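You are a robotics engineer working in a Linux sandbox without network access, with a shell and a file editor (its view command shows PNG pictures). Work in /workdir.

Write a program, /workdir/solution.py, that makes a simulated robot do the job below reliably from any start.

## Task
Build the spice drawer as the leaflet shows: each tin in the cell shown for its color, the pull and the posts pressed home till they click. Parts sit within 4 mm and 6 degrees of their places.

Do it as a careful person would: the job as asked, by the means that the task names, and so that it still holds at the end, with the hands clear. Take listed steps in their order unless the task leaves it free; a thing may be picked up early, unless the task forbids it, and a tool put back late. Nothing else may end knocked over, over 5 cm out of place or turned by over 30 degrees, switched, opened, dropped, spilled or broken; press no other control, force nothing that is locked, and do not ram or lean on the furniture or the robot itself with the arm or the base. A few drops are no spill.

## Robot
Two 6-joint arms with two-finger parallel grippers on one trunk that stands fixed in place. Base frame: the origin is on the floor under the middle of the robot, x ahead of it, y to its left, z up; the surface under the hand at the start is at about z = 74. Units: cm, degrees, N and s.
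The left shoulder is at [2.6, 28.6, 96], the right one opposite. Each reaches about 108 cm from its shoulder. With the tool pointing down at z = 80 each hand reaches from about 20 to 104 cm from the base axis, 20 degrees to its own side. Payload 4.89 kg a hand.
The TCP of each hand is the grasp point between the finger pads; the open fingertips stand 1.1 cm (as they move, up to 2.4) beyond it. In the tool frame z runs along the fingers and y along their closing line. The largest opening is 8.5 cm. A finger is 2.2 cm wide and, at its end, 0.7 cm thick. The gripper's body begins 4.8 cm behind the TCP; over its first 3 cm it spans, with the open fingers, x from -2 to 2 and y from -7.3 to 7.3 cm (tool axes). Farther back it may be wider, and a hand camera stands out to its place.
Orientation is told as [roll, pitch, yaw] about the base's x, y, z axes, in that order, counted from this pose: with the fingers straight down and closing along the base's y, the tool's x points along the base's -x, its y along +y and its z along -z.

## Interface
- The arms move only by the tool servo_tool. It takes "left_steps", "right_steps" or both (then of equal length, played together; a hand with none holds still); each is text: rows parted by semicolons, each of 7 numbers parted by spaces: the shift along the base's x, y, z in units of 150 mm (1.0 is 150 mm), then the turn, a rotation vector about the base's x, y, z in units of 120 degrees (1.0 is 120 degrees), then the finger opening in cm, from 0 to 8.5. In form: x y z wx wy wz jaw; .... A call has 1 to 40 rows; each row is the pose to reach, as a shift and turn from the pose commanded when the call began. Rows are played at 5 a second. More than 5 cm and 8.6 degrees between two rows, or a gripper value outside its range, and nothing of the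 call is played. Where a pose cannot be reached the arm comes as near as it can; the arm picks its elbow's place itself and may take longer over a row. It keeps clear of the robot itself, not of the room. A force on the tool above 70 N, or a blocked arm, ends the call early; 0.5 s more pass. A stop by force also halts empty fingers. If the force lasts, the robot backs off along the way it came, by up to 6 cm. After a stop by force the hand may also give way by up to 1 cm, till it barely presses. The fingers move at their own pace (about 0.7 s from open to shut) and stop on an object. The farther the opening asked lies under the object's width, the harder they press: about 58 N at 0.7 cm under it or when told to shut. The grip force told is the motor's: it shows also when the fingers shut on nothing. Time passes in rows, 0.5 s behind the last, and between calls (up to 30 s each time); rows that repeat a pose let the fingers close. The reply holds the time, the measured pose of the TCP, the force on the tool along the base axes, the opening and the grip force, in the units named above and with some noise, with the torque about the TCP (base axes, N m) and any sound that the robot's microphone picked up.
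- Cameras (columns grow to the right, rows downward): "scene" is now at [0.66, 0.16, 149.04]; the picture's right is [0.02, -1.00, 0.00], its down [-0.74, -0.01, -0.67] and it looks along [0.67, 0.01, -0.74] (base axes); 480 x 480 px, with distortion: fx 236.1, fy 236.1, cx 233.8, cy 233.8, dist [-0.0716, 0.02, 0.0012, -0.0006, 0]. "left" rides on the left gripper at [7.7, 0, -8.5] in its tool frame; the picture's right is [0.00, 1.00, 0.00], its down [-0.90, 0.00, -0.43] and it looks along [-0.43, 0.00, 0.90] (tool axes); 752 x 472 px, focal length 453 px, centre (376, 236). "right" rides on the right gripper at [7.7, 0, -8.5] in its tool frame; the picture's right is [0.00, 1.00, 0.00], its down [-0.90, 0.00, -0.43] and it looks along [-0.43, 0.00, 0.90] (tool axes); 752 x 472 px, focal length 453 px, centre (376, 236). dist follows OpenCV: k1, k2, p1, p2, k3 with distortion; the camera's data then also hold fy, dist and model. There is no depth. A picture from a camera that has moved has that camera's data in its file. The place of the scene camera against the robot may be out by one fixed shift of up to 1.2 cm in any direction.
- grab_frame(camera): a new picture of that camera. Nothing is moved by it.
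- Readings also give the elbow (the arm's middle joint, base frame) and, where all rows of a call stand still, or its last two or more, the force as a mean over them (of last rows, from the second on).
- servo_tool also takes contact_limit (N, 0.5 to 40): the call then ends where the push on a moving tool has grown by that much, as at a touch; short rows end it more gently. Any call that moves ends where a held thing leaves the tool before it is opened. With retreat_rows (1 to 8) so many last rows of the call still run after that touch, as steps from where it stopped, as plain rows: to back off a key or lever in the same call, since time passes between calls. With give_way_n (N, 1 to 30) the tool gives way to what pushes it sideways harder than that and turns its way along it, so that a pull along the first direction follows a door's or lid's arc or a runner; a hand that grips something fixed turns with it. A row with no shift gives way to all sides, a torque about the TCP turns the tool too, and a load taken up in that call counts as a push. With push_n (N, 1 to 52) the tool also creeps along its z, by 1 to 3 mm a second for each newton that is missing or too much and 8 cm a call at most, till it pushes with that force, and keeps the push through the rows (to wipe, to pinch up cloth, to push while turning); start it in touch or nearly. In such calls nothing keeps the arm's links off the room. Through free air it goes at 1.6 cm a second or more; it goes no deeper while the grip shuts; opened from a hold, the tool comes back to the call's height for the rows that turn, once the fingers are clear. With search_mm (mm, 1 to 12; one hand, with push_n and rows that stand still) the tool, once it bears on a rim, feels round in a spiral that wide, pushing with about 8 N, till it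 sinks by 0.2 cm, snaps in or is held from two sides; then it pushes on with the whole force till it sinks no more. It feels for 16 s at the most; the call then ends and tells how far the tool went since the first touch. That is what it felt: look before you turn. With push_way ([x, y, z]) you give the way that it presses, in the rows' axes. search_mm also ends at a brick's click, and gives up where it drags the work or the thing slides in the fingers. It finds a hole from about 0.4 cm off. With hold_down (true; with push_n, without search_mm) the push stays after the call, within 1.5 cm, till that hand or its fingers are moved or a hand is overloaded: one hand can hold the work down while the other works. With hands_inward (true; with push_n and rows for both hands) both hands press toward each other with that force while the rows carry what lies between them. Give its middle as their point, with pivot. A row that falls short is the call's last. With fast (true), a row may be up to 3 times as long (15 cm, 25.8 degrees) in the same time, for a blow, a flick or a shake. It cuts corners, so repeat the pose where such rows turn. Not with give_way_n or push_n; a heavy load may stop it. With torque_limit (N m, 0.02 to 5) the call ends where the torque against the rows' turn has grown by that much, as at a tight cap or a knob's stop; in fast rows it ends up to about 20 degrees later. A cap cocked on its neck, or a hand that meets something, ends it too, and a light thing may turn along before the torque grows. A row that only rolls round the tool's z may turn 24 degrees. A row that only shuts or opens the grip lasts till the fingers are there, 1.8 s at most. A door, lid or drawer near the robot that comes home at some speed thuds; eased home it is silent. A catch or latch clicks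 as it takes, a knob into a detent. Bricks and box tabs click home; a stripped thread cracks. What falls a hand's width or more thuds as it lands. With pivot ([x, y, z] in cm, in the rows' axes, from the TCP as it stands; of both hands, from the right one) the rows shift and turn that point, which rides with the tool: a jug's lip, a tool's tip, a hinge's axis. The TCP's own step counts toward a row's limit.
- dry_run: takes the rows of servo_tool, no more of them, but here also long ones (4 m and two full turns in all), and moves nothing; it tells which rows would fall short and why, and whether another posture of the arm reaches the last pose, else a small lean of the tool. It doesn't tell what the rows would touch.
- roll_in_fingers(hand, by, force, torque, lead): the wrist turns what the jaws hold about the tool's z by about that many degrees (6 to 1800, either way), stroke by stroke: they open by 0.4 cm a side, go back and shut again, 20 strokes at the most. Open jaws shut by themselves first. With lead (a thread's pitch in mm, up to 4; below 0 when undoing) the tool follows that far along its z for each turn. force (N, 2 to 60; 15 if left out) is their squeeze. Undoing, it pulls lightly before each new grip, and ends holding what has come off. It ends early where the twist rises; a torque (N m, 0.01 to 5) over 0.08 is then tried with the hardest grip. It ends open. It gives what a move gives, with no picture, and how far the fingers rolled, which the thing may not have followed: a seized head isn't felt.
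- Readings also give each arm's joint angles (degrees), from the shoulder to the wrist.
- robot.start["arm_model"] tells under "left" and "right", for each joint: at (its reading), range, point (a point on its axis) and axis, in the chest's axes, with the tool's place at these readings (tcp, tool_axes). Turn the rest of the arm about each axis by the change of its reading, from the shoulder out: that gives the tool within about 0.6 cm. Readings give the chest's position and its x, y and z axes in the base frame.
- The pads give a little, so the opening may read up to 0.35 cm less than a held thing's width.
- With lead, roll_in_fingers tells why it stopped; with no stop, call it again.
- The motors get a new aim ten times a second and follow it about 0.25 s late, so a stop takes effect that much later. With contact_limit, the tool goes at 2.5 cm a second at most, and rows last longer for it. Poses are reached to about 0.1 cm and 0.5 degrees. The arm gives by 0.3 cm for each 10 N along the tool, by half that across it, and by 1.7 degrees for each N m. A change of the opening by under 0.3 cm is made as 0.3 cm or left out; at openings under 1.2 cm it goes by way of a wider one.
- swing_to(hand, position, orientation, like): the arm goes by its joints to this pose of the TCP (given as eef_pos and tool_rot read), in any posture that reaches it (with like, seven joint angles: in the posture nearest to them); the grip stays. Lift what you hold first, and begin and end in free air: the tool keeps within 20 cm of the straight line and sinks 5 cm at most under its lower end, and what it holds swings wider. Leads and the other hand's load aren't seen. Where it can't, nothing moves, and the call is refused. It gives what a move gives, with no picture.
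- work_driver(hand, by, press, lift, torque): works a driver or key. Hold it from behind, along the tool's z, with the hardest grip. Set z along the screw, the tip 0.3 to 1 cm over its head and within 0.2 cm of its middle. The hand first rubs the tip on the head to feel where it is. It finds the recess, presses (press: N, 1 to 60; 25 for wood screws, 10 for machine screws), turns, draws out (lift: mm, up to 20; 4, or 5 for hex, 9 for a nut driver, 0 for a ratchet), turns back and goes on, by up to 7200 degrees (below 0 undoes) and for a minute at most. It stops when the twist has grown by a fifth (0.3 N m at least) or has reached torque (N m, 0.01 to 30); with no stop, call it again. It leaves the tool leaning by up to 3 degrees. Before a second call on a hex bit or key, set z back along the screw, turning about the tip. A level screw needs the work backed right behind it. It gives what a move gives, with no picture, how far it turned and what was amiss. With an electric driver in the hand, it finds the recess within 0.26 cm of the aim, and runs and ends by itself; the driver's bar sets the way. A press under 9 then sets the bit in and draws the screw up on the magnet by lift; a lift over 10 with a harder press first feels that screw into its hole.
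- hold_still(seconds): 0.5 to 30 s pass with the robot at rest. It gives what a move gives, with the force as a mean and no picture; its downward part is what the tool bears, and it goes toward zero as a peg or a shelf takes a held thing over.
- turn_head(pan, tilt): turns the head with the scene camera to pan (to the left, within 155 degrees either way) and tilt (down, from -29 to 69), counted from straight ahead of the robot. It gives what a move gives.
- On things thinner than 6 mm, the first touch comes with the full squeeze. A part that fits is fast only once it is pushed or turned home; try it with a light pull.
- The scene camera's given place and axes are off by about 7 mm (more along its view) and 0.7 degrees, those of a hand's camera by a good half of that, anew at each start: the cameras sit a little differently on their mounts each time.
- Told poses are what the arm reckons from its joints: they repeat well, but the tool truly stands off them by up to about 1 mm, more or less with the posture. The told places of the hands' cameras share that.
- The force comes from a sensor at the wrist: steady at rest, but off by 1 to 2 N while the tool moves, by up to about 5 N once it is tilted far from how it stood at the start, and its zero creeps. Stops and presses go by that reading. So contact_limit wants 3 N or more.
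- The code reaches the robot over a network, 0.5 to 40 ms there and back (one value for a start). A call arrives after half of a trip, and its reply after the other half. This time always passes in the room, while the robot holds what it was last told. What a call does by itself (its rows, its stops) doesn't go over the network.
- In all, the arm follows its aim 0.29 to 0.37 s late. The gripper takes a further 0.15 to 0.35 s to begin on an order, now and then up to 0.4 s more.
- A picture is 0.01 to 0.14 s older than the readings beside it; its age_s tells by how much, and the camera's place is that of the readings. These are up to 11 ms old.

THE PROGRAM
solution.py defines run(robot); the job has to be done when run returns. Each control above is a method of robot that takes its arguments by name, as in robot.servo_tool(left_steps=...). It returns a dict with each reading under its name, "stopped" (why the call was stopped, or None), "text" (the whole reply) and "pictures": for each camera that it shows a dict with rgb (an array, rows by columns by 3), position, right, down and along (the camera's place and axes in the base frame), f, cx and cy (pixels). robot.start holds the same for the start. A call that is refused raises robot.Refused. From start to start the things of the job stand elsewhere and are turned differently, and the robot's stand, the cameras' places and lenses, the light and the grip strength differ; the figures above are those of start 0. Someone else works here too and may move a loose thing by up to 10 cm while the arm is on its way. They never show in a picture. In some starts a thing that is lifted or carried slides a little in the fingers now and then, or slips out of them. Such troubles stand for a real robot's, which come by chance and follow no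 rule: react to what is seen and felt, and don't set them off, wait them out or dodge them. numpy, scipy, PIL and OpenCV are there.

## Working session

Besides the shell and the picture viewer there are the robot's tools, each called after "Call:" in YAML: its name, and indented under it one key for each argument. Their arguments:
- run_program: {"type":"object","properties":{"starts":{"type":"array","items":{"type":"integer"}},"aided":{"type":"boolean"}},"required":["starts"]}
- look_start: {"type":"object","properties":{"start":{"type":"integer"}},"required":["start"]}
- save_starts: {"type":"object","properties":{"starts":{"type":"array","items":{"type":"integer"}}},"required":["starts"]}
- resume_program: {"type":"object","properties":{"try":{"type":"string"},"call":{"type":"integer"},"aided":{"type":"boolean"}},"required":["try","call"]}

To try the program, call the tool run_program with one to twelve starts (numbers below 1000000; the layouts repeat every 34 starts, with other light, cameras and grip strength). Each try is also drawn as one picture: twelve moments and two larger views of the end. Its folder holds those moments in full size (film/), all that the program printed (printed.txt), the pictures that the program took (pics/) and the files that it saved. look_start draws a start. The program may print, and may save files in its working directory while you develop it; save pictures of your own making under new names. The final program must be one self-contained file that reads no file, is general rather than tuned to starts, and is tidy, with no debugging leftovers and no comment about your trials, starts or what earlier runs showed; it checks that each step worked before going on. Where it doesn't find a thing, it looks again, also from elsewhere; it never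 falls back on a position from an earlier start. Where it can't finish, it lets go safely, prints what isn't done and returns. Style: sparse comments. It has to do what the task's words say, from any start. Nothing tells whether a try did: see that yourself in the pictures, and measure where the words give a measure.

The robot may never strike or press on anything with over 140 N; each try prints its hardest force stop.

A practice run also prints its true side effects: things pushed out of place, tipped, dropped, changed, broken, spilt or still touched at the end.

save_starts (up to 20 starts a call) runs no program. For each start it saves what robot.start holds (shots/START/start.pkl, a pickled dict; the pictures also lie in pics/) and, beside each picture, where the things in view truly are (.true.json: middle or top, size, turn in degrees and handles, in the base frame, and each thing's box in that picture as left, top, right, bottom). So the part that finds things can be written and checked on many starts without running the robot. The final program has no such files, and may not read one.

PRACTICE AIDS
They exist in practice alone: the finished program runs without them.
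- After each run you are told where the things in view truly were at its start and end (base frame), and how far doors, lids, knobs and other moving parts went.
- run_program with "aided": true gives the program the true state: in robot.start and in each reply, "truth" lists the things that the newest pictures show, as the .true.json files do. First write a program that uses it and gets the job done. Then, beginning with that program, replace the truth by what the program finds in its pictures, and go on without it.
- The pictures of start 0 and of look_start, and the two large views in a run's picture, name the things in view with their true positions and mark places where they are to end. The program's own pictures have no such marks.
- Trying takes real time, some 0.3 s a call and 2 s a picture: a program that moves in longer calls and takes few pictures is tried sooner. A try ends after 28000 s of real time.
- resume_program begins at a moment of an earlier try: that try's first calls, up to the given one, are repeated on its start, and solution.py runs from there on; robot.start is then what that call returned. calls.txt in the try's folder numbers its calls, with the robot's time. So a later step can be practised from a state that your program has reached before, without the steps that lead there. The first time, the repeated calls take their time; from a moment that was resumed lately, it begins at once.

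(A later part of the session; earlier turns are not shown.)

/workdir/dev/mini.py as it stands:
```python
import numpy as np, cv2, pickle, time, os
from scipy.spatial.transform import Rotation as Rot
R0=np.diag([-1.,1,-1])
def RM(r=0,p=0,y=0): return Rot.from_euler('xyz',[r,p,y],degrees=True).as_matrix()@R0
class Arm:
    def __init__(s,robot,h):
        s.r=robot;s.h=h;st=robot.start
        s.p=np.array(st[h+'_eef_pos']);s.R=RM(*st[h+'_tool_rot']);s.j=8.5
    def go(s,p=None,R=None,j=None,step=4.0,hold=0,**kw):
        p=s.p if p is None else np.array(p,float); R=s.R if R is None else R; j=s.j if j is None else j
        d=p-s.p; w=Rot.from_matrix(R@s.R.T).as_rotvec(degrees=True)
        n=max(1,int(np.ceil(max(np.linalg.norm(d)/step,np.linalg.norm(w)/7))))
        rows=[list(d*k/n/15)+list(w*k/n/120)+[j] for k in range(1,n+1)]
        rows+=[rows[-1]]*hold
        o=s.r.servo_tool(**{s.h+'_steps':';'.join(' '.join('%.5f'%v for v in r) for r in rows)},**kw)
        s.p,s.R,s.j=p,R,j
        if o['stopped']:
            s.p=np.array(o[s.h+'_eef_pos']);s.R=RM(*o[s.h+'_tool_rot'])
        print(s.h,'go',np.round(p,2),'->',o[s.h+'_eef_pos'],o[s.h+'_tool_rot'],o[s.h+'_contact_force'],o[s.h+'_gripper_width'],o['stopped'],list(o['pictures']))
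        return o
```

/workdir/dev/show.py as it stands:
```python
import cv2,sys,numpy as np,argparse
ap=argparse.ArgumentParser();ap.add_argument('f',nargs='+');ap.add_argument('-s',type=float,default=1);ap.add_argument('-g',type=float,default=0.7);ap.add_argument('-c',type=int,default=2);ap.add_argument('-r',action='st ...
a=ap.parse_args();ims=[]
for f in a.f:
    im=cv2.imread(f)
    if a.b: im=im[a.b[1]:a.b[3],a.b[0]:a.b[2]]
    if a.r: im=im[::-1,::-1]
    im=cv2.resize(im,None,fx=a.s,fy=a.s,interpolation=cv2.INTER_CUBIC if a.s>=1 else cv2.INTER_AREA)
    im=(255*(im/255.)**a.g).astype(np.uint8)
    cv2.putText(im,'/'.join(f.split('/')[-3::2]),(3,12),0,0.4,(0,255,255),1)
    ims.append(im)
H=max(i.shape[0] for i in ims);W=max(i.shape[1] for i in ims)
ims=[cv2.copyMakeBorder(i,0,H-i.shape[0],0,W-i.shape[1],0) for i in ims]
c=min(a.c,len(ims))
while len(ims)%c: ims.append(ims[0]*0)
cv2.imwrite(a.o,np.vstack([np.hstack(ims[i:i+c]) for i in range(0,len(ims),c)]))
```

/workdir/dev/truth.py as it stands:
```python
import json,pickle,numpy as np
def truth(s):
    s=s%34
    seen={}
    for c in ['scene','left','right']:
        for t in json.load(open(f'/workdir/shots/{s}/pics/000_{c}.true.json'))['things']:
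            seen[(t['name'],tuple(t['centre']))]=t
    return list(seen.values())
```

View /workdir/tmp/m.png

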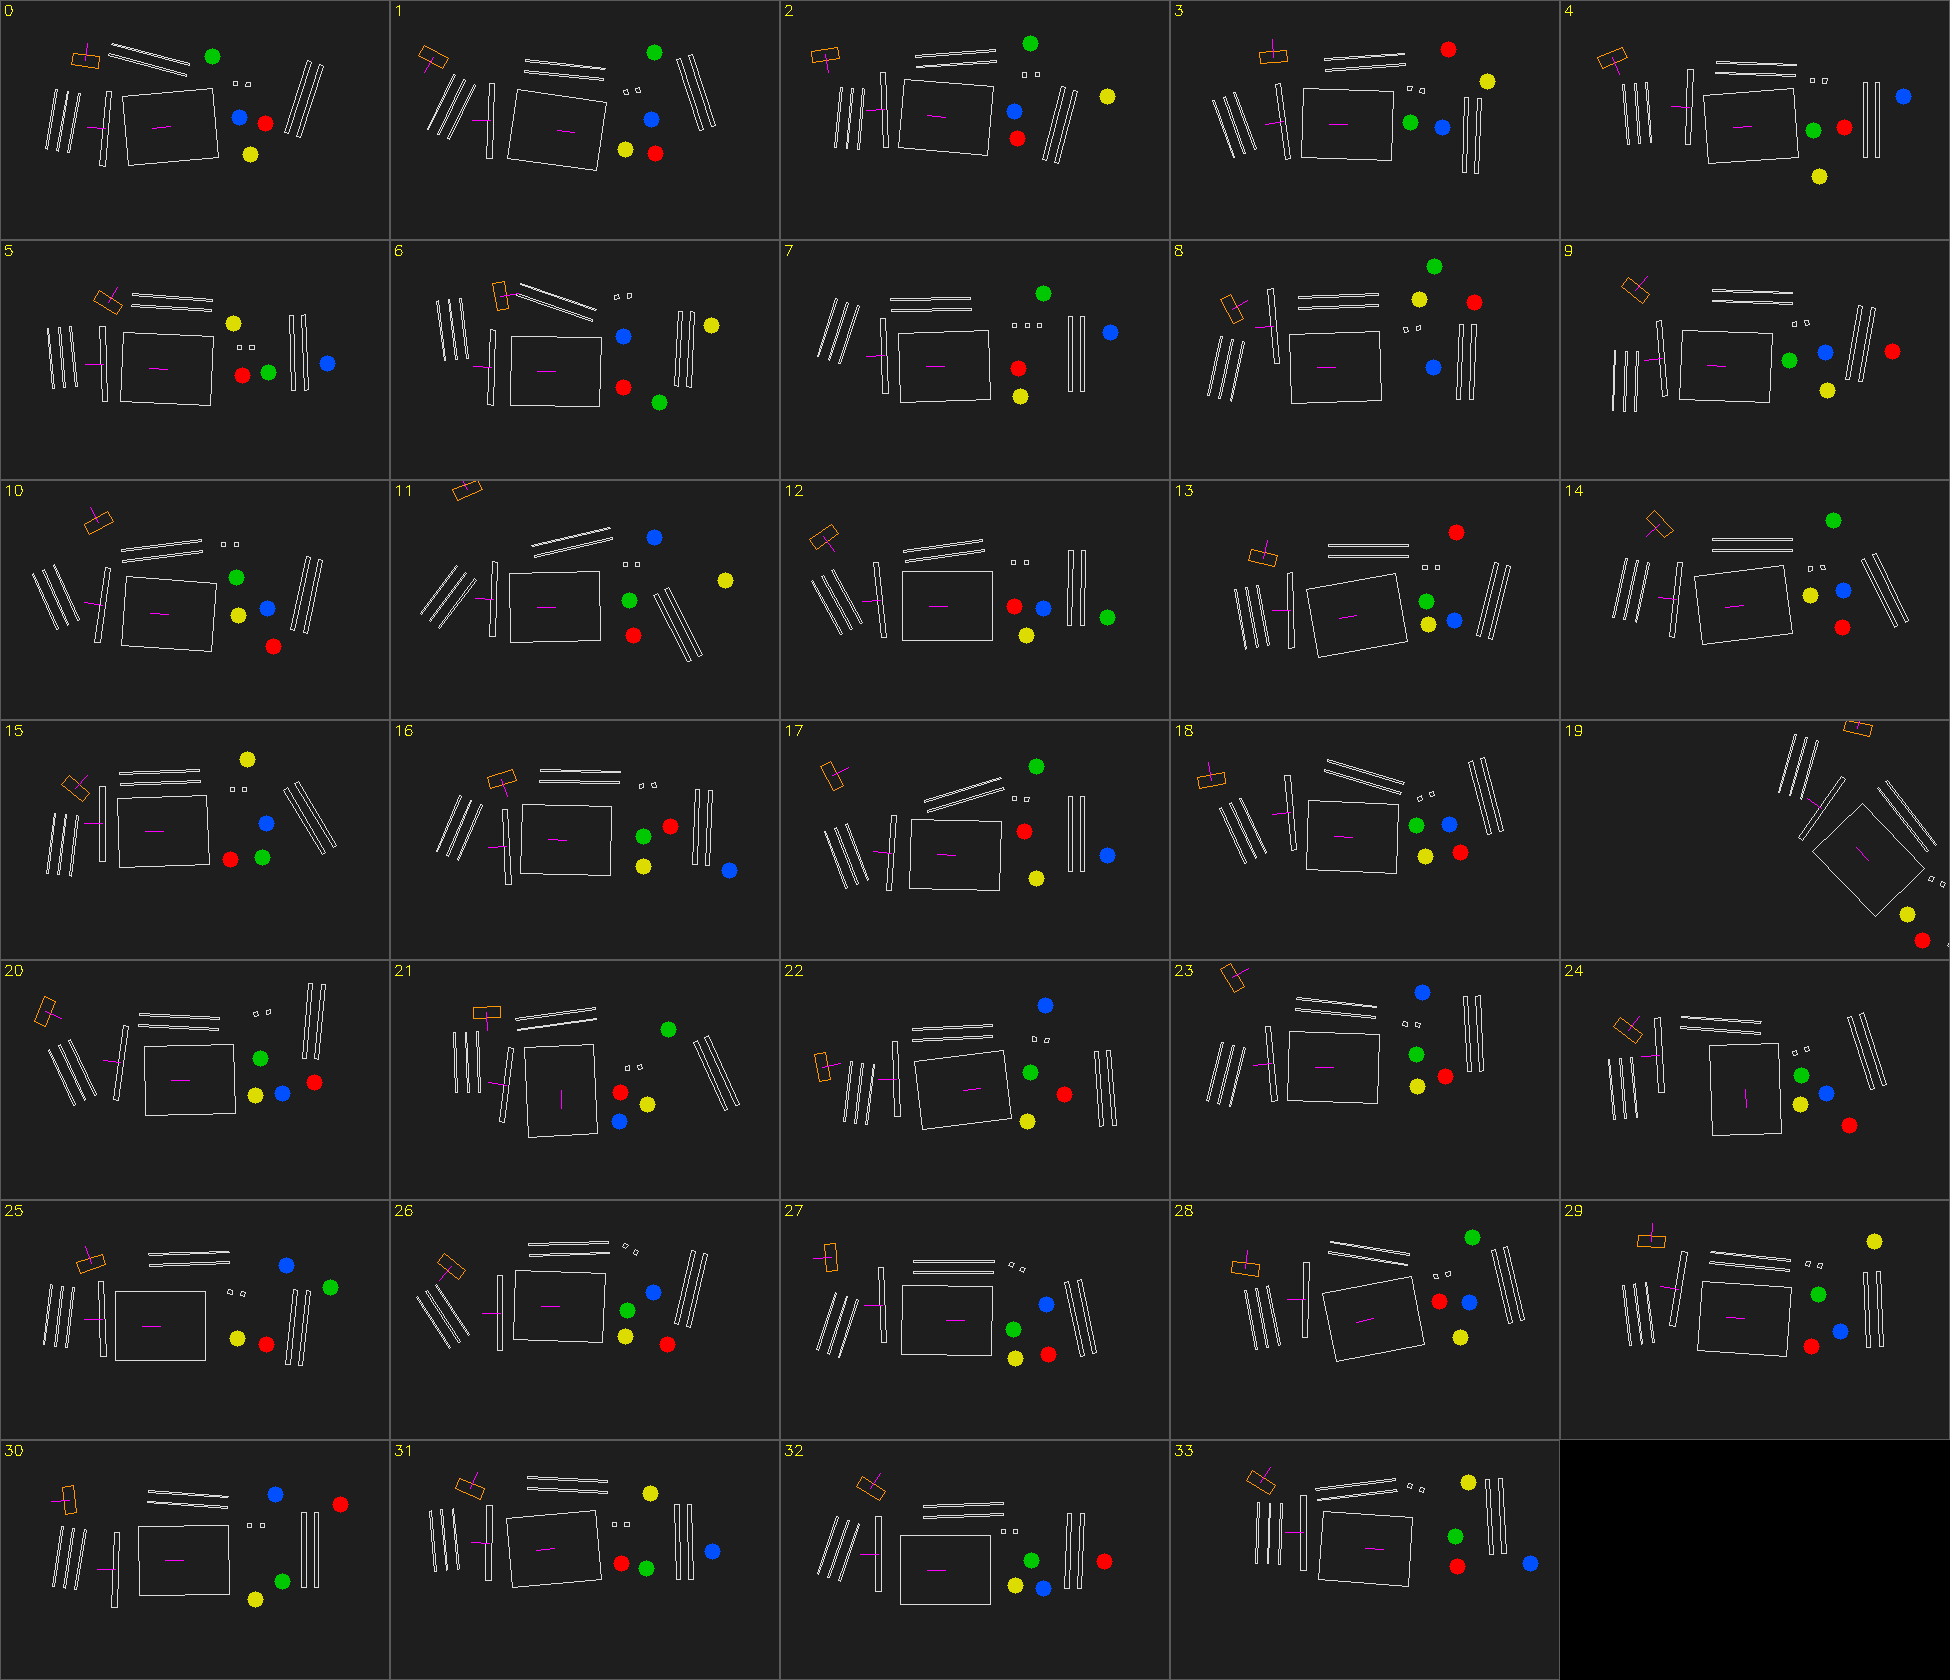

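```bash
cd /workdir; cat > dev/reach.py <<'E'
import sys; sys.path.insert(0,'/workdir/dev')
from truth import *
from scipy.spatial.transform import Rotation as Rot
R0=np.diag([-1.,1,-1])
def ext(h,p,z):
    s=1 if h=='left' else -1
    B=np.array([6,42*s,96.]);W=np.array(p)-24.2*z-B
    r=np.hypot(W[0],W[1]);a=np.arctan2(W[1],W[0])+np.arcsin(OFF[h]/r)
    f=np.array([np.cos(a),np.sin(a),0]);n=np.array([-f[1],f[0],0])
    a5=np.cross(z,n);a5/=np.linalg.norm(a5)
    V=W-10*a5
    return np.hypot(V@f,V[2])
OFF={'left':13.4,'right':-13.4}
if __name__=='__main__':
  d=pickle.load(open('shots/0/start.pkl','rb'))
  for h in ['left','right']:
    m=d['arm_model'][h];print(ext(h,np.array(m['tcp'])+[0,0,96],np.array([0,0,-1.])), np.sqrt(42.5**2+39.2**2+2*42.5*39.2*np.cos(np.radians(m['at'][3]))))
  for s in range(34):
    T=truth(s);t=max([t for t in T if t['name']=='long divider'],key=lambda t:np.hypot(*t['centre'][:2]))
    a=np.radians(t['yaw']);u=np.array([np.cos(a),np.sin(a),0]);c=np.array(t['centre']);c[2]=80.3
    out=[]
    for off,lean in [(0,0),(0,20),(0,40),(5,20),(5,40),(10,0),(10,20),(10,40),(12,55)]:
        out.append(min(ext(h,c+sg*off*u,-np.cos(np.radians(lean))*np.array([0,0,1.])-sg*u*np.sin(np.radians(lean))) for h in OFF for sg in(1,-1)))
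    p=[t for t in T if 'pull' in t['name']][0]
    print(s,t['centre'],t['yaw'],np.round(out,1),'pull',p['centre'],p['yaw'],round(min(ext(h,p['centre'][:2]+[77],np.array([0,0,-1.])) for h in OFF),1))
E
python3 dev/reach.py
```

```text
60.82505879027064 60.78837951709819
49.53324624503998 49.499599747683725
0 [93.9, 9.8, 77.3] -105.0 [83.1 82.6 81.4 82.4 78.2 82.7 79.2 75.2 72.6] pull [91.7, 31.4, 74.9] 173.0 75.5
1 [90.4, 1.6, 77.3] -96.0 [83.  80.  76.6 77.7 74.6 79.3 75.6 72.8 71. ] pull [93.0, 45.5, 74.9] -30.0 76.2
2 [94.2, 1.4, 77.3] -86.0 [86.6 82.7 79.8 80.7 78.1 82.2 79.  76.8 75.4] pull [93.7, 44.9, 74.9] 9.0 76.9
3 [93.1, -4.9, 77.3] -86.0 [84.1 81.6 79.8 80.5 78.8 81.4 79.7 77.  75.3] pull [93.0, 25.5, 74.9] -176.0 77.7
4 [90.8, -5.4, 77.3] -92.0 [81.8 78.4 75.9 76.8 74.6 78.  75.4 73.6 72.8] pull [92.7, 42.5, 74.9] 23.0 75.8
5 [92.8, 2.5, 77.3] -94.0 [84.8 82.1 79.7 80.7 77.8 81.8 78.7 76.2 74.6] pull [91.1, 23.9, 74.9] 148.0 76.1
6 [93.0, 3.9, 77.3] -109.0 [84.5 81.9 77.5 78.5 74.2 80.8 75.2 71.1 68.5] pull [93.3, 23.1, 74.9] 99.0 78.5Traceback (most recent call last):
  File "/workdir/dev/reach.py", line 24, in <module>
    p=[t for t in T if 'pull' in t['name']][0]
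      ~~~~~~~~~~~~~~~~~~~~~~~~~~~~~~~~~~~~~^^^
IndexError: list index out of range
```

```bash
cd /workdir; sed -i "s/p=\[t for t in T if 'pull' in t\['name'\]\]\[0\]/p=([t for t in T if 'pull' in t['name']]+[dict(centre=[70,0,0],yaw=999)])[0]/" dev/reach.py; python3 dev/reach.py
```

```text
60.82505879027064 60.78837951709819
49.53324624503998 49.499599747683725
0 [93.9, 9.8, 77.3] -105.0 [83.1 82.6 81.4 82.4 78.2 82.7 79.2 75.2 72.6] pull [91.7, 31.4, 74.9] 173.0 75.5
1 [90.4, 1.6, 77.3] -96.0 [83.  80.  76.6 77.7 74.6 79.3 75.6 72.8 71. ] pull [93.0, 45.5, 74.9] -30.0 76.2
2 [94.2, 1.4, 77.3] -86.0 [86.6 82.7 79.8 80.7 78.1 82.2 79.  76.8 75.4] pull [93.7, 44.9, 74.9] 9.0 76.9
3 [93.1, -4.9, 77.3] -86.0 [84.1 81.6 79.8 80.5 78.8 81.4 79.7 77.  75.3] pull [93.0, 25.5, 74.9] -176.0 77.7
4 [90.8, -5.4, 77.3] -92.0 [81.8 78.4 75.9 76.8 74.6 78.  75.4 73.6 72.8] pull [92.7, 42.5, 74.9] 23.0 75.8
5 [92.8, 2.5, 77.3] -94.0 [84.8 82.1 79.7 80.7 77.8 81.8 78.7 76.2 74.6] pull [91.1, 23.9, 74.9] 148.0 76.1
6 [93.0, 3.9, 77.3] -109.0 [84.5 81.9 77.5 78.5 74.2 80.8 75.2 71.1 68.5] pull [93.3, 23.1, 74.9] 99.0 78.5
7 [92.3, 9.7, 77.3] -89.0 [81.6 78.7 76.7 77.4 75.8 78.4 76.4 75.2 74.9] pull [70, 0, 0] 999 65.6
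8 [93.3, 3.8, 77.3] -88.0 [84.8 81.3 78.7 79.6 77.4 80.9 78.2 76.3 75.4] pull [89.0, 39.3, 74.9] 118.0 72.1
9 [94.8, -4.3, 77.3] -92.0 [86.  82.6 80.1 80.9 78.8 82.2 79.6 77.8 76.9] pull [95.1, 34.7, 74.9] 141.0 78.6
10 [90.1, 6.2, 77.3] -83.0 [80.9 76.8 73.8 74.8 72.  76.3 73.  70.6 69.2] pull [97.7, 27.1, 74.9] -152.0 82.1
11 [93.0, -0.3, 77.3] -77.0 [86.  81.1 77.2 78.3 74.6 80.2 75.7 72.3 70. ] pull [108.8, 34.2, 74.9] -157.0 92.4
12 [90.1, 5.6, 77.3] -82.0 [81.1 76.9 73.7 74.7 71.8 76.3 72.8 70.3 68.7] pull [93.1, 45.4, 74.9] 35.0 76.3
13 [90.1, -6.3, 77.3] -90.0 [80.8 77.7 75.5 76.3 74.4 77.4 75.1 73.7 73.2] pull [86.0, 28.9, 74.9] 165.0 70.1
14 [92.1, -4.3, 77.3] -90.0 [83.5 80.3 77.9 78.8 76.8 79.9 77.5 76.  75.3] pull [97.3, 26.7, 74.9] -47.0 81.8
15 [94.6, 6.7, 77.3] -88.0 [84.9 81.6 79.3 80.1 78.1 81.3 78.9 77.3 76.6] pull [89.1, 34.8, 74.9] 139.0 72.5
16 [94.9, -3.4, 77.3] -91.0 [86.4 83.1 80.7 81.5 79.4 82.7 80.2 78.4 77.6] pull [92.3, 22.7, 74.9] 18.0 77.6
17 [88.8, -0.9, 77.3] -73.0 [81.9 77.  72.7 73.8 69.6 76.  70.7 66.8 64.3] pull [93.4, 42.6, 74.9] 118.0 76.5
18 [94.7, -5.3, 77.3] -107.0 [85.5 80.3 76.4 77.4 73.7 79.4 74.8 71.3 69.1] pull [91.9, 46.1, 74.9] -170.0 75.1
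19 [69.0, -57.1, 77.3] -142.0 [54.1 48.9 45.  46.3 42.8 48.3 44.1 41.2 39.7] pull [97.2, -39.3, 74.9] 167.0 80.4
20 [93.2, 0.3, 77.3] -93.0 [86.1 82.5 79.6 80.5 77.9 82.  78.8 76.5 75.2] pull [94.8, 45.0, 74.9] 68.0 78.0
21 [94.1, 4.8, 77.3] -82.0 [85.1 81.  77.8 78.8 76.  80.4 76.9 74.4 72.9] pull [94.5, 27.7, 74.9] 2.0 78.8
22 [89.5, 2.6, 77.3] -87.0 [81.8 78.  75.1 76.1 73.6 77.5 74.4 72.3 71.1] pull [76.3, 45.8, 74.9] 101.0 59.3
23 [97.7, 4.4, 77.3] -96.0 [88.6 86.5 84.6 85.6 82.5 86.3 83.4 80.6 78.8] pull [106.1, 39.1, 74.9] 121.0 89.4
24 [92.1, 6.3, 77.3] -94.0 [82.7 80.2 78.5 79.2 77.9 80.  78.4 76.4 74.6] pull [88.4, 37.3, 74.9] 142.0 71.6
25 [94.2, -3.0, 77.3] -88.0 [85.9 83.  80.9 81.6 79.9 82.6 80.5 78.5 77.1] pull [90.8, 29.6, 74.9] -162.0 74.8
26 [97.5, 0.4, 77.3] -88.0 [90.  86.4 83.8 84.7 82.3 86.  83.1 81.1 79.9] pull [89.8, 39.6, 74.9] -39.0 72.9
27 [91.5, 2.0, 77.3] -90.0 [83.9 80.5 78.  78.9 76.7 80.1 77.5 75.7 74.9] pull [92.8, 43.0, 74.9] -87.0 75.9
28 [95.9, -6.6, 77.3] -99.0 [86.1 82.  78.9 79.9 77.1 81.4 78.  75.5 74. ] pull [89.1, 34.8, 74.9] 173.0 72.5
29 [93.3, -3.6, 77.3] -96.0 [84.9 80.8 77.8 78.8 76.1 80.3 77.  74.6 73.2] pull [98.1, 29.5, 74.9] 178.0 82.1
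30 [93.9, -2.7, 77.3] -94.0 [85.8 82.  79.1 80.1 77.5 81.5 78.4 76.2 75. ] pull [92.0, 36.9, 74.9] -84.0 75.3
31 [98.8, 0.8, 77.3] -93.0 [91.  88.  85.1 86.1 83.5 87.4 84.4 82.2 80.9] pull [95.8, 33.3, 74.9] 157.0 79.4
32 [90.3, -1.1, 77.3] -88.0 [83.2 79.9 77.3 78.3 75.6 79.6 76.5 74.2 72.9] pull [95.7, 29.7, 74.9] 148.0 79.7
33 [97.2, -1.9, 77.3] -83.0 [89.1 86.3 83.  84.  81.  85.7 81.9 79.1 77.4] pull [97.7, 29.7, 74.9] 148.0 81.7
```

```bash
cd /workdir; python3 - <<'E'
import pickle,numpy as np
from scipy.spatial.transform import Rotation as Rot
R0=np.diag([-1.,1,-1])
np.set_printoptions(precision=3,suppress=True,linewidth=200)
for s in range(10):
    d=pickle.load(open(f'shots/{s}/start.pkl','rb'))
    for h in['left','right']:
        R=Rot.from_euler('xyz',d[h+'_tool_rot'],degrees=True).as_matrix()@R0;p=d['pictures'][h]
        print(s,h,R.T@(p['position']-d[h+'_eef_pos']),R.T@p['right'],R.T@p['along'],p['f'],p['cx'],p['cy'],p['rgb'].mean().round(1),[k for k in p if k not in('position','right','down','along','f','cx','cy','rgb','age_s')])
E
cat dev/mini.py > solution.py; cat >> solution.py <<'E'
MOUNT=np.array([[0,1,0],[-0.9026,0,-0.4305],[-0.4305,0,0.9026]]).T
def look(A,target,dist,az,el,flip=False):
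    # camera at dist from target, looking along azimuth az, el degrees below the horizon
    a,e=np.radians([az,el]);al=np.array([np.cos(a)*np.cos(e),np.sin(a)*np.cos(e),-np.sin(e)])
    R=RM(0,-(64.5-el),az)
    c=np.array(target)-dist*al
    A.go(c-R@np.array([7.7,0,-8.5]),R,hold=2)
    A.r.grab_frame(camera=A.h)
def run(robot):
    L=Arm(robot,'left');Rr=Arm(robot,'right')
    L.go([55,45,108])
    Rr.go([60,-5,105])
    for az,el,d in [(0,88,40),(0,65,36),(60,65,36),(-60,65,36),(90,85,36),(-90,85,36)]:
        look(Rr,(69.6,4.9,80),d,az,el)
    Rr.go([62,-5,100],RM(0,0,0))
    for t,az,el in [((80,-5,80),0,65),((80,-5,80),30,85),((60,-5,80),0,85),((60,13,80),0,85),((70,-9,80),-60,70)]:
        look(Rr,t,17,az,el)
    Rr.go([62,-5,100],RM(0,0,0))
    Rr.go([55,-40,105],RM(0,0,0))
    # front
    L.go([83.2,25.4,100],RM(0,0,5));robot.grab_frame(camera='left')
    L.go([83.2,25.4,92],j=5);robot.grab_frame(camera='left')
    L.go([83.2,25.4,85.6],step=2);L.go(j=0,hold=5);robot.grab_frame(camera='left')
    L.go([83.2,25.4,92],step=1);L.go([83.2,25.4,112]);robot.grab_frame(camera='left')
    L.go([62,25,115],RM(0,0,0));robot.grab_frame(camera='left')
    Rr.go([55,-25,108],RM(0,0,90))
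    look(Rr,(62,24,110),34,80,5)
    look(Rr,(68,24,107),20,80,0)
    L.go([62,25,112],RM(-55,0,0))
    look(Rr,(62,17,107),26,80,5)
    look(Rr,(69,16,106),17,80,5)
    Rr.go([55,-25,108],RM(0,0,90))
    Rr.go([55,-40,105],RM(0,0,0))
E
```

```text
0 left [ 7.555 -0.085 -8.323] [-0.  1.  0.] [-0.429 -0.     0.903] 452.7 376.0 236.0 51.1 []
0 right [ 7.655  0.163 -8.493] [-0.001  1.     0.   ] [-0.429 -0.001  0.903] 452.7 376.0 236.0 28.3 []
1 left [ 7.77  0.09 -8.34] [-0.001  1.    -0.001] [-0.429  0.     0.903] 452.7 376.0 236.0 70.8 []
1 right [ 7.72 -0.12 -8.48] [-0.002  1.    -0.001] [-0.43  -0.     0.903] 452.7 376.0 236.0 37.4 []
2 left [ 7.58  0.05 -8.33] [-0.001  1.     0.002] [-0.43  -0.002  0.903] 452.7 376.0 236.0 69.2 []
2 right [ 7.78  0.08 -8.48] [-0.001  1.     0.001] [-0.43  -0.002  0.903] 452.7 376.0 236.0 57.9 []
3 left [ 7.48 -0.01 -8.3 ] [ 0.  1. -0.] [-0.43   0.     0.903] 452.7 376.0 236.0 48.9 []
3 right [ 7.875  0.169 -8.416] [0. 1. 0.] [-0.43  -0.     0.903] 452.7 376.0 236.0 32.7 []
4 left [ 7.525  0.057 -8.307] [ 0.001  1.    -0.001] [-0.431  0.001  0.902] 452.7 376.0 236.0 43.2 []
4 right [ 7.77  0.11 -8.45] [ 0.001  1.    -0.   ] [-0.43   0.     0.903] 452.7 376.0 236.0 32.3 []
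5 left [ 7.72  0.11 -8.36] [0.002 1.    0.001] [-0.431  0.     0.902] 452.7 376.0 236.0 70.5 []
5 right [ 7.785 -0.04  -8.454] [0.001 1.    0.001] [-0.431 -0.     0.903] 452.7 376.0 236.0 48.1 []
6 left [ 7.82   0.086 -8.32 ] [0. 1. 0.] [-0.433 -0.     0.902] 452.7 376.0 236.0 43.3 []
6 right [ 7.72  -0.163 -8.46 ] [0.001 1.    0.001] [-0.432 -0.     0.902] 452.7 376.0 236.0 41.4 []
7 left [ 7.75  -0.134 -8.33 ] [ 0.001  1.    -0.001] [-0.431  0.001  0.902] 452.7 376.0 236.0 77.2 []
7 right [ 7.53 -0.04 -8.49] [ 0.001  1.    -0.001] [-0.43   0.001  0.903] 452.7 376.0 236.0 50.5 []
8 left [ 7.58  0.08 -8.35] [-0.001  1.     0.002] [-0.431 -0.002  0.902] 452.7 376.0 236.0 78.0 []
8 right [ 7.775  0.04  -8.514] [-0.001  1.     0.001] [-0.431 -0.001  0.902] 452.7 376.0 236.0 59.6 []
9 left [ 7.755  0.11  -8.326] [-0.003  1.    -0.001] [-0.431 -0.     0.903] 452.7 376.0 236.0 61.8 []
9 right [ 7.77  -0.065 -8.44 ] [-0.003  1.    -0.001] [-0.43  -0.001  0.903] 452.7 376.0 236.0 28.9 []
```

Call:
run_program:
  starts: [8]

```text
start 8: the program ran to its end; ended at 81 s after 51 calls; force stops 0; side effects: sp front is still touched; picture: runs/004_start8/film.png
truly, at the start (base frame, cm): spice drawer box middle [69.6, 4.9, 77.1], turned -88.0 degrees; long divider middle [89.7, 3.7, 77.3], turned -88.0 degrees; long divider middle [93.3, 3.8, 77.3], turned -88.0 degrees; short divider middle [69.9, 45.0, 77.3], turned -12.0 degrees; short divider middle [69.0, 41.3, 77.3], turned -12.0 degrees; short divider middle [68.2, 37.6, 77.3], turned -12.0 degrees; slotted drawer front middle [83.2, 25.4, 80.6], turned -85.0 degrees; paprika tin middle [91.3, -41.4, 77.9], turned 90.0 degrees; basil tin middle [103.3, -28.1, 77.9], turned -111.0 degrees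; curry tin middle [92.2, -23.1, 77.9], turned -167.0 degrees; salt tin middle [69.5, -27.9, 77.9], turned -83.0 degrees; gallery rail middle [71.3, -36.7, 76.1], turned -2.0 degrees; gallery rail middle [71.2, -40.9, 76.1], turned -2.0 degrees; edge pull middle [89.0, 39.3, 74.9], turned 118.0 degrees; rail post middle [82.1, -18.7, 78.1], turned -82.0 degrees; rail post middle [82.7, -22.8, 78.1], turned -82.0 degrees
truly, at the end (base frame, cm): spice drawer box middle [69.6, 4.9, 77.1], turned -88.0 degrees; long divider middle [89.7, 3.7, 77.3], turned -88.0 degrees; long divider middle [93.3, 3.8, 77.3], turned -88.0 degrees; short divider middle [69.9, 45.0, 77.3], turned -12.0 degrees; short divider middle [69.0, 41.3, 77.3], turned -12.0 degrees; short divider middle [68.2, 37.6, 77.3], turned -12.0 degrees; slotted drawer front middle [62.0, 20.9, 109.1], turned -90.0 degrees; paprika tin middle [91.3, -41.4, 77.9], turned 90.0 degrees; basil tin middle [103.3, -28.1, 77.9], turned -111.0 degrees; curry tin middle [92.2, -23.1, 77.9], turned -167.0 degrees; salt tin middle [69.5, -27.9, 77.9], turned -83.0 degrees; gallery rail middle [71.3, -36.7, 76.1], turned -2.0 degrees; gallery rail middle [71.2, -40.9, 76.1], turned -2.0 degrees; edge pull middle [89.0, 39.3, 74.9], turned 118.0 degrees; rail post middle [82.1, -18.7, 78.1], turned -82.0 degrees; rail post middle [82.7, -22.8, 78.1], turned -82.0 degrees
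t go [ 69.6   6.  105.2] -> [66.59, 3.5, 104.18] [0.2, 14.7, 90.0] [-0.5, 0.5, -1.1] 8.51 None []
right go [ 69.6   3.8 105.2] -> [66.56, 1.3, 104.19] [0.1, 14.6, -90.1] [-0.9, -0.3, 0.5] 8.51 None []
right go [ 62.  -5. 100.] -> [58.96, -7.52, 98.92] [0.1, -6.0, 0.0] [1.0, 1.0, 0.0] 8.51 None []
right go [80.44 -5.   86.84] -> [77.4, -7.5, 85.79] [-0.1, -5.4, -0.1] [-0.1, 0.3, 0.6] 8.51 None []
right go [82.39 -3.62 86.28] -> [79.37, -6.11, 85.25] [0.3, 14.6, 30.1] [-0.4, 0.1, 0.5] 8.51 None []
right go [62.75 -5.   86.28] -> [59.73, -7.51, 85.24] [0.1, 14.6, -0.1] [-0.1, -0.1, 1.0] 8.51 None []
right go [62.75 13.   86.28] -> [59.7, 10.5, 85.25] [0.1, 14.6, 0.0] [-0.6, -0.3, 0.0] 8.51 None []
right go [70.52 -9.9  86.78] -> [67.51, -12.41, 85.7] [0.0, -0.3, -59.9] [0.3, 0.6, 0.1] 8.51 None []
right go [ 62.  -5. 100.] -> [58.98, -7.52, 98.96] [0.1, -5.9, 0.1] [0.6, 0.5, -1.1] 8.51 None []
right go [ 55. -40. 105.] -> [51.93, -42.52, 103.97] [0.3, -6.0, 0.0] [0.3, 1.5, -0.2] 8.51 None []
left go [ 83.2  25.4 100. ] -> [83.16, 25.36, 99.97] [0.0, 0.2, 4.9] [0.7, -0.2, 0.2] 8.51 None []
left go [83.2 25.4 92. ] -> [83.21, 25.39, 92.03] [0.0, 0.1, 4.9] [0.3, 0.3, -0.1] 5.04 None []
left go [83.2 25.4 85.6] -> [83.2, 25.38, 85.62] [0.0, 0.1, 4.9] [0.2, 0.4, 0.8] 5.04 None []
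left go [83.2 25.4 85.6] -> [83.19, 25.38, 85.6] [0.0, 0.0, 4.9] [0.4, 0.4, 0.4] 1.8 None []
left go [83.2 25.4 92. ] -> [83.18, 25.38, 92.02] [0.0, 0.1, 4.9] [0.7, 0.4, -3.5] 1.8 None []
left go [ 83.2  25.4 112. ] -> [83.19, 25.38, 111.89] [0.0, 0.2, 4.9] [1.0, 0.4, -3.8] 1.8 None []
left go [ 62.  25. 115.] -> [61.95, 25.02, 114.93] [-0.2, 0.2, 0.1] [-0.3, -0.1, -3.3] 1.8 None []
right go [ 55. -25. 108.] -> [52.0, -27.5, 106.95] [0.1, -6.0, 90.1] [0.3, 0.1, 0.5] 8.51 None []
right go [ 58.07   1.71 115.28] -> [55.08, -0.79, 114.23] [0.0, -65.3, 80.2] [1.1, -1.5, 2.0] 8.51 None []
right go [ 66.43  15.12 110.29] -> [63.41, 12.64, 109.22] [-0.2, -70.5, 80.1] [1.9, -1.6, 3.6] 8.51 None []
left go [ 62.  25. 112.] -> [62.0, 25.04, 112.0] [-54.8, 0.0, -0.1] [0.5, 0.7, -7.8] 1.8 None []
right go [ 59.45   2.55 111.59] -> [56.41, 0.04, 110.58] [0.1, -65.4, 80.1] [1.5, -0.6, 2.1] 8.51 None []
right go [ 68.01  10.38 109.8 ] -> [64.98, 7.87, 108.73] [0.1, -65.4, 80.1] [0.5, -1.5, 2.6] 8.51 None []
right go [ 55. -25. 108.] -> [51.98, -27.5, 106.99] [0.2, -6.0, 89.8] [0.8, 0.1, 0.8] 8.51 None []
right go [ 55. -40. 105.] -> [52.03, -42.5, 103.95] [-0.1, -5.7, 0.0] [0.4, 0.9, -0.3] 8.51 None []
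```

```bash
cd /workdir; head -8 runs/004_start8/printed.txt; P=runs/004_start8/pics; ls $P/*.png | tr '\n' ' '; F=($(ls $P/*right.png)); python3 dev/show.py -r ${F[@]:1:6} -o tmp/v.png;  python3 dev/show.py -r ${F[@]:7:5} -o tmp/v2.png; G=($(ls $P/*left.png)); python3 dev/show.py -r ${F[@]:12:5} ${G[@]:1:4} -o tmp/v3.png
```

```text
left go [ 55.  45. 108.] -> [55.0, 44.97, 108.01] [-0.2, -0.1, 0.0] [0.3, 0.2, -0.1] 8.51 None []
right go [ 60.  -5. 105.] -> [59.96, -4.97, 105.02] [0.0, 0.0, 0.0] [0.0, 0.6, 0.3] 8.51 None []
right go [ 71.88   4.9  109.11] -> [68.88, 2.37, 108.08] [-0.1, 17.5, 0.0] [-0.4, 0.3, 0.7] 8.51 None []
right go [ 62.01   4.9  104.06] -> [59.02, 2.38, 103.04] [-0.1, -5.6, 0.1] [0.2, 0.5, -0.3] 8.51 None []
right go [ 65.81  -1.67 104.06] -> [62.79, -4.15, 103.05] [0.1, -5.4, 60.1] [-0.4, 0.5, -0.3] 8.51 None []
right go [ 65.81  11.47 104.06] -> [62.8, 8.95, 103.0] [0.0, -5.5, -59.9] [-0.4, 0.4, -0.3] 8.51 None []
right go [ 69.6   6.  105.2] -> [66.59, 3.5, 104.18] [0.2, 14.7, 90.0] [-0.5, 0.5, -1.1] 8.51 None []
right go [ 69.6   3.8 105.2] -> [66.56, 1.3, 104.19] [0.1, 14.6, -90.1] [-0.9, -0.3, 0.5] 8.51 None []
runs/004_start8/pics/000_left.png runs/004_start8/pics/000_right.png runs/004_start8/pics/000_scene.png runs/004_start8/pics/005_right.png runs/004_start8/pics/007_right.png runs/004_start8/pics/009_right.png runs/004_start8/pics/012_right.png runs/004_start8/pics/015_right.png runs/004_start8/pics/018_right.png runs/004_start8/pics/022_right.png runs/004_start8/pics/024_right.png runs/004_start8/pics/026_right.png runs/004_start8/pics/029_right.png runs/004_start8/pics/031_right.png runs/004_start8/pics/037_left.png runs/004_start8/pics/039_left.png runs/004_start8/pics/043_left.png runs/004_start8/pics/046_left.png runs/004_start8/pics/049_left.png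 runs/004_start8/pics/053_right.png runs/004_start8/pics/055_right.png runs/004_start8/pics/059_right.png runs/004_start8/pics/061_right.png 
```

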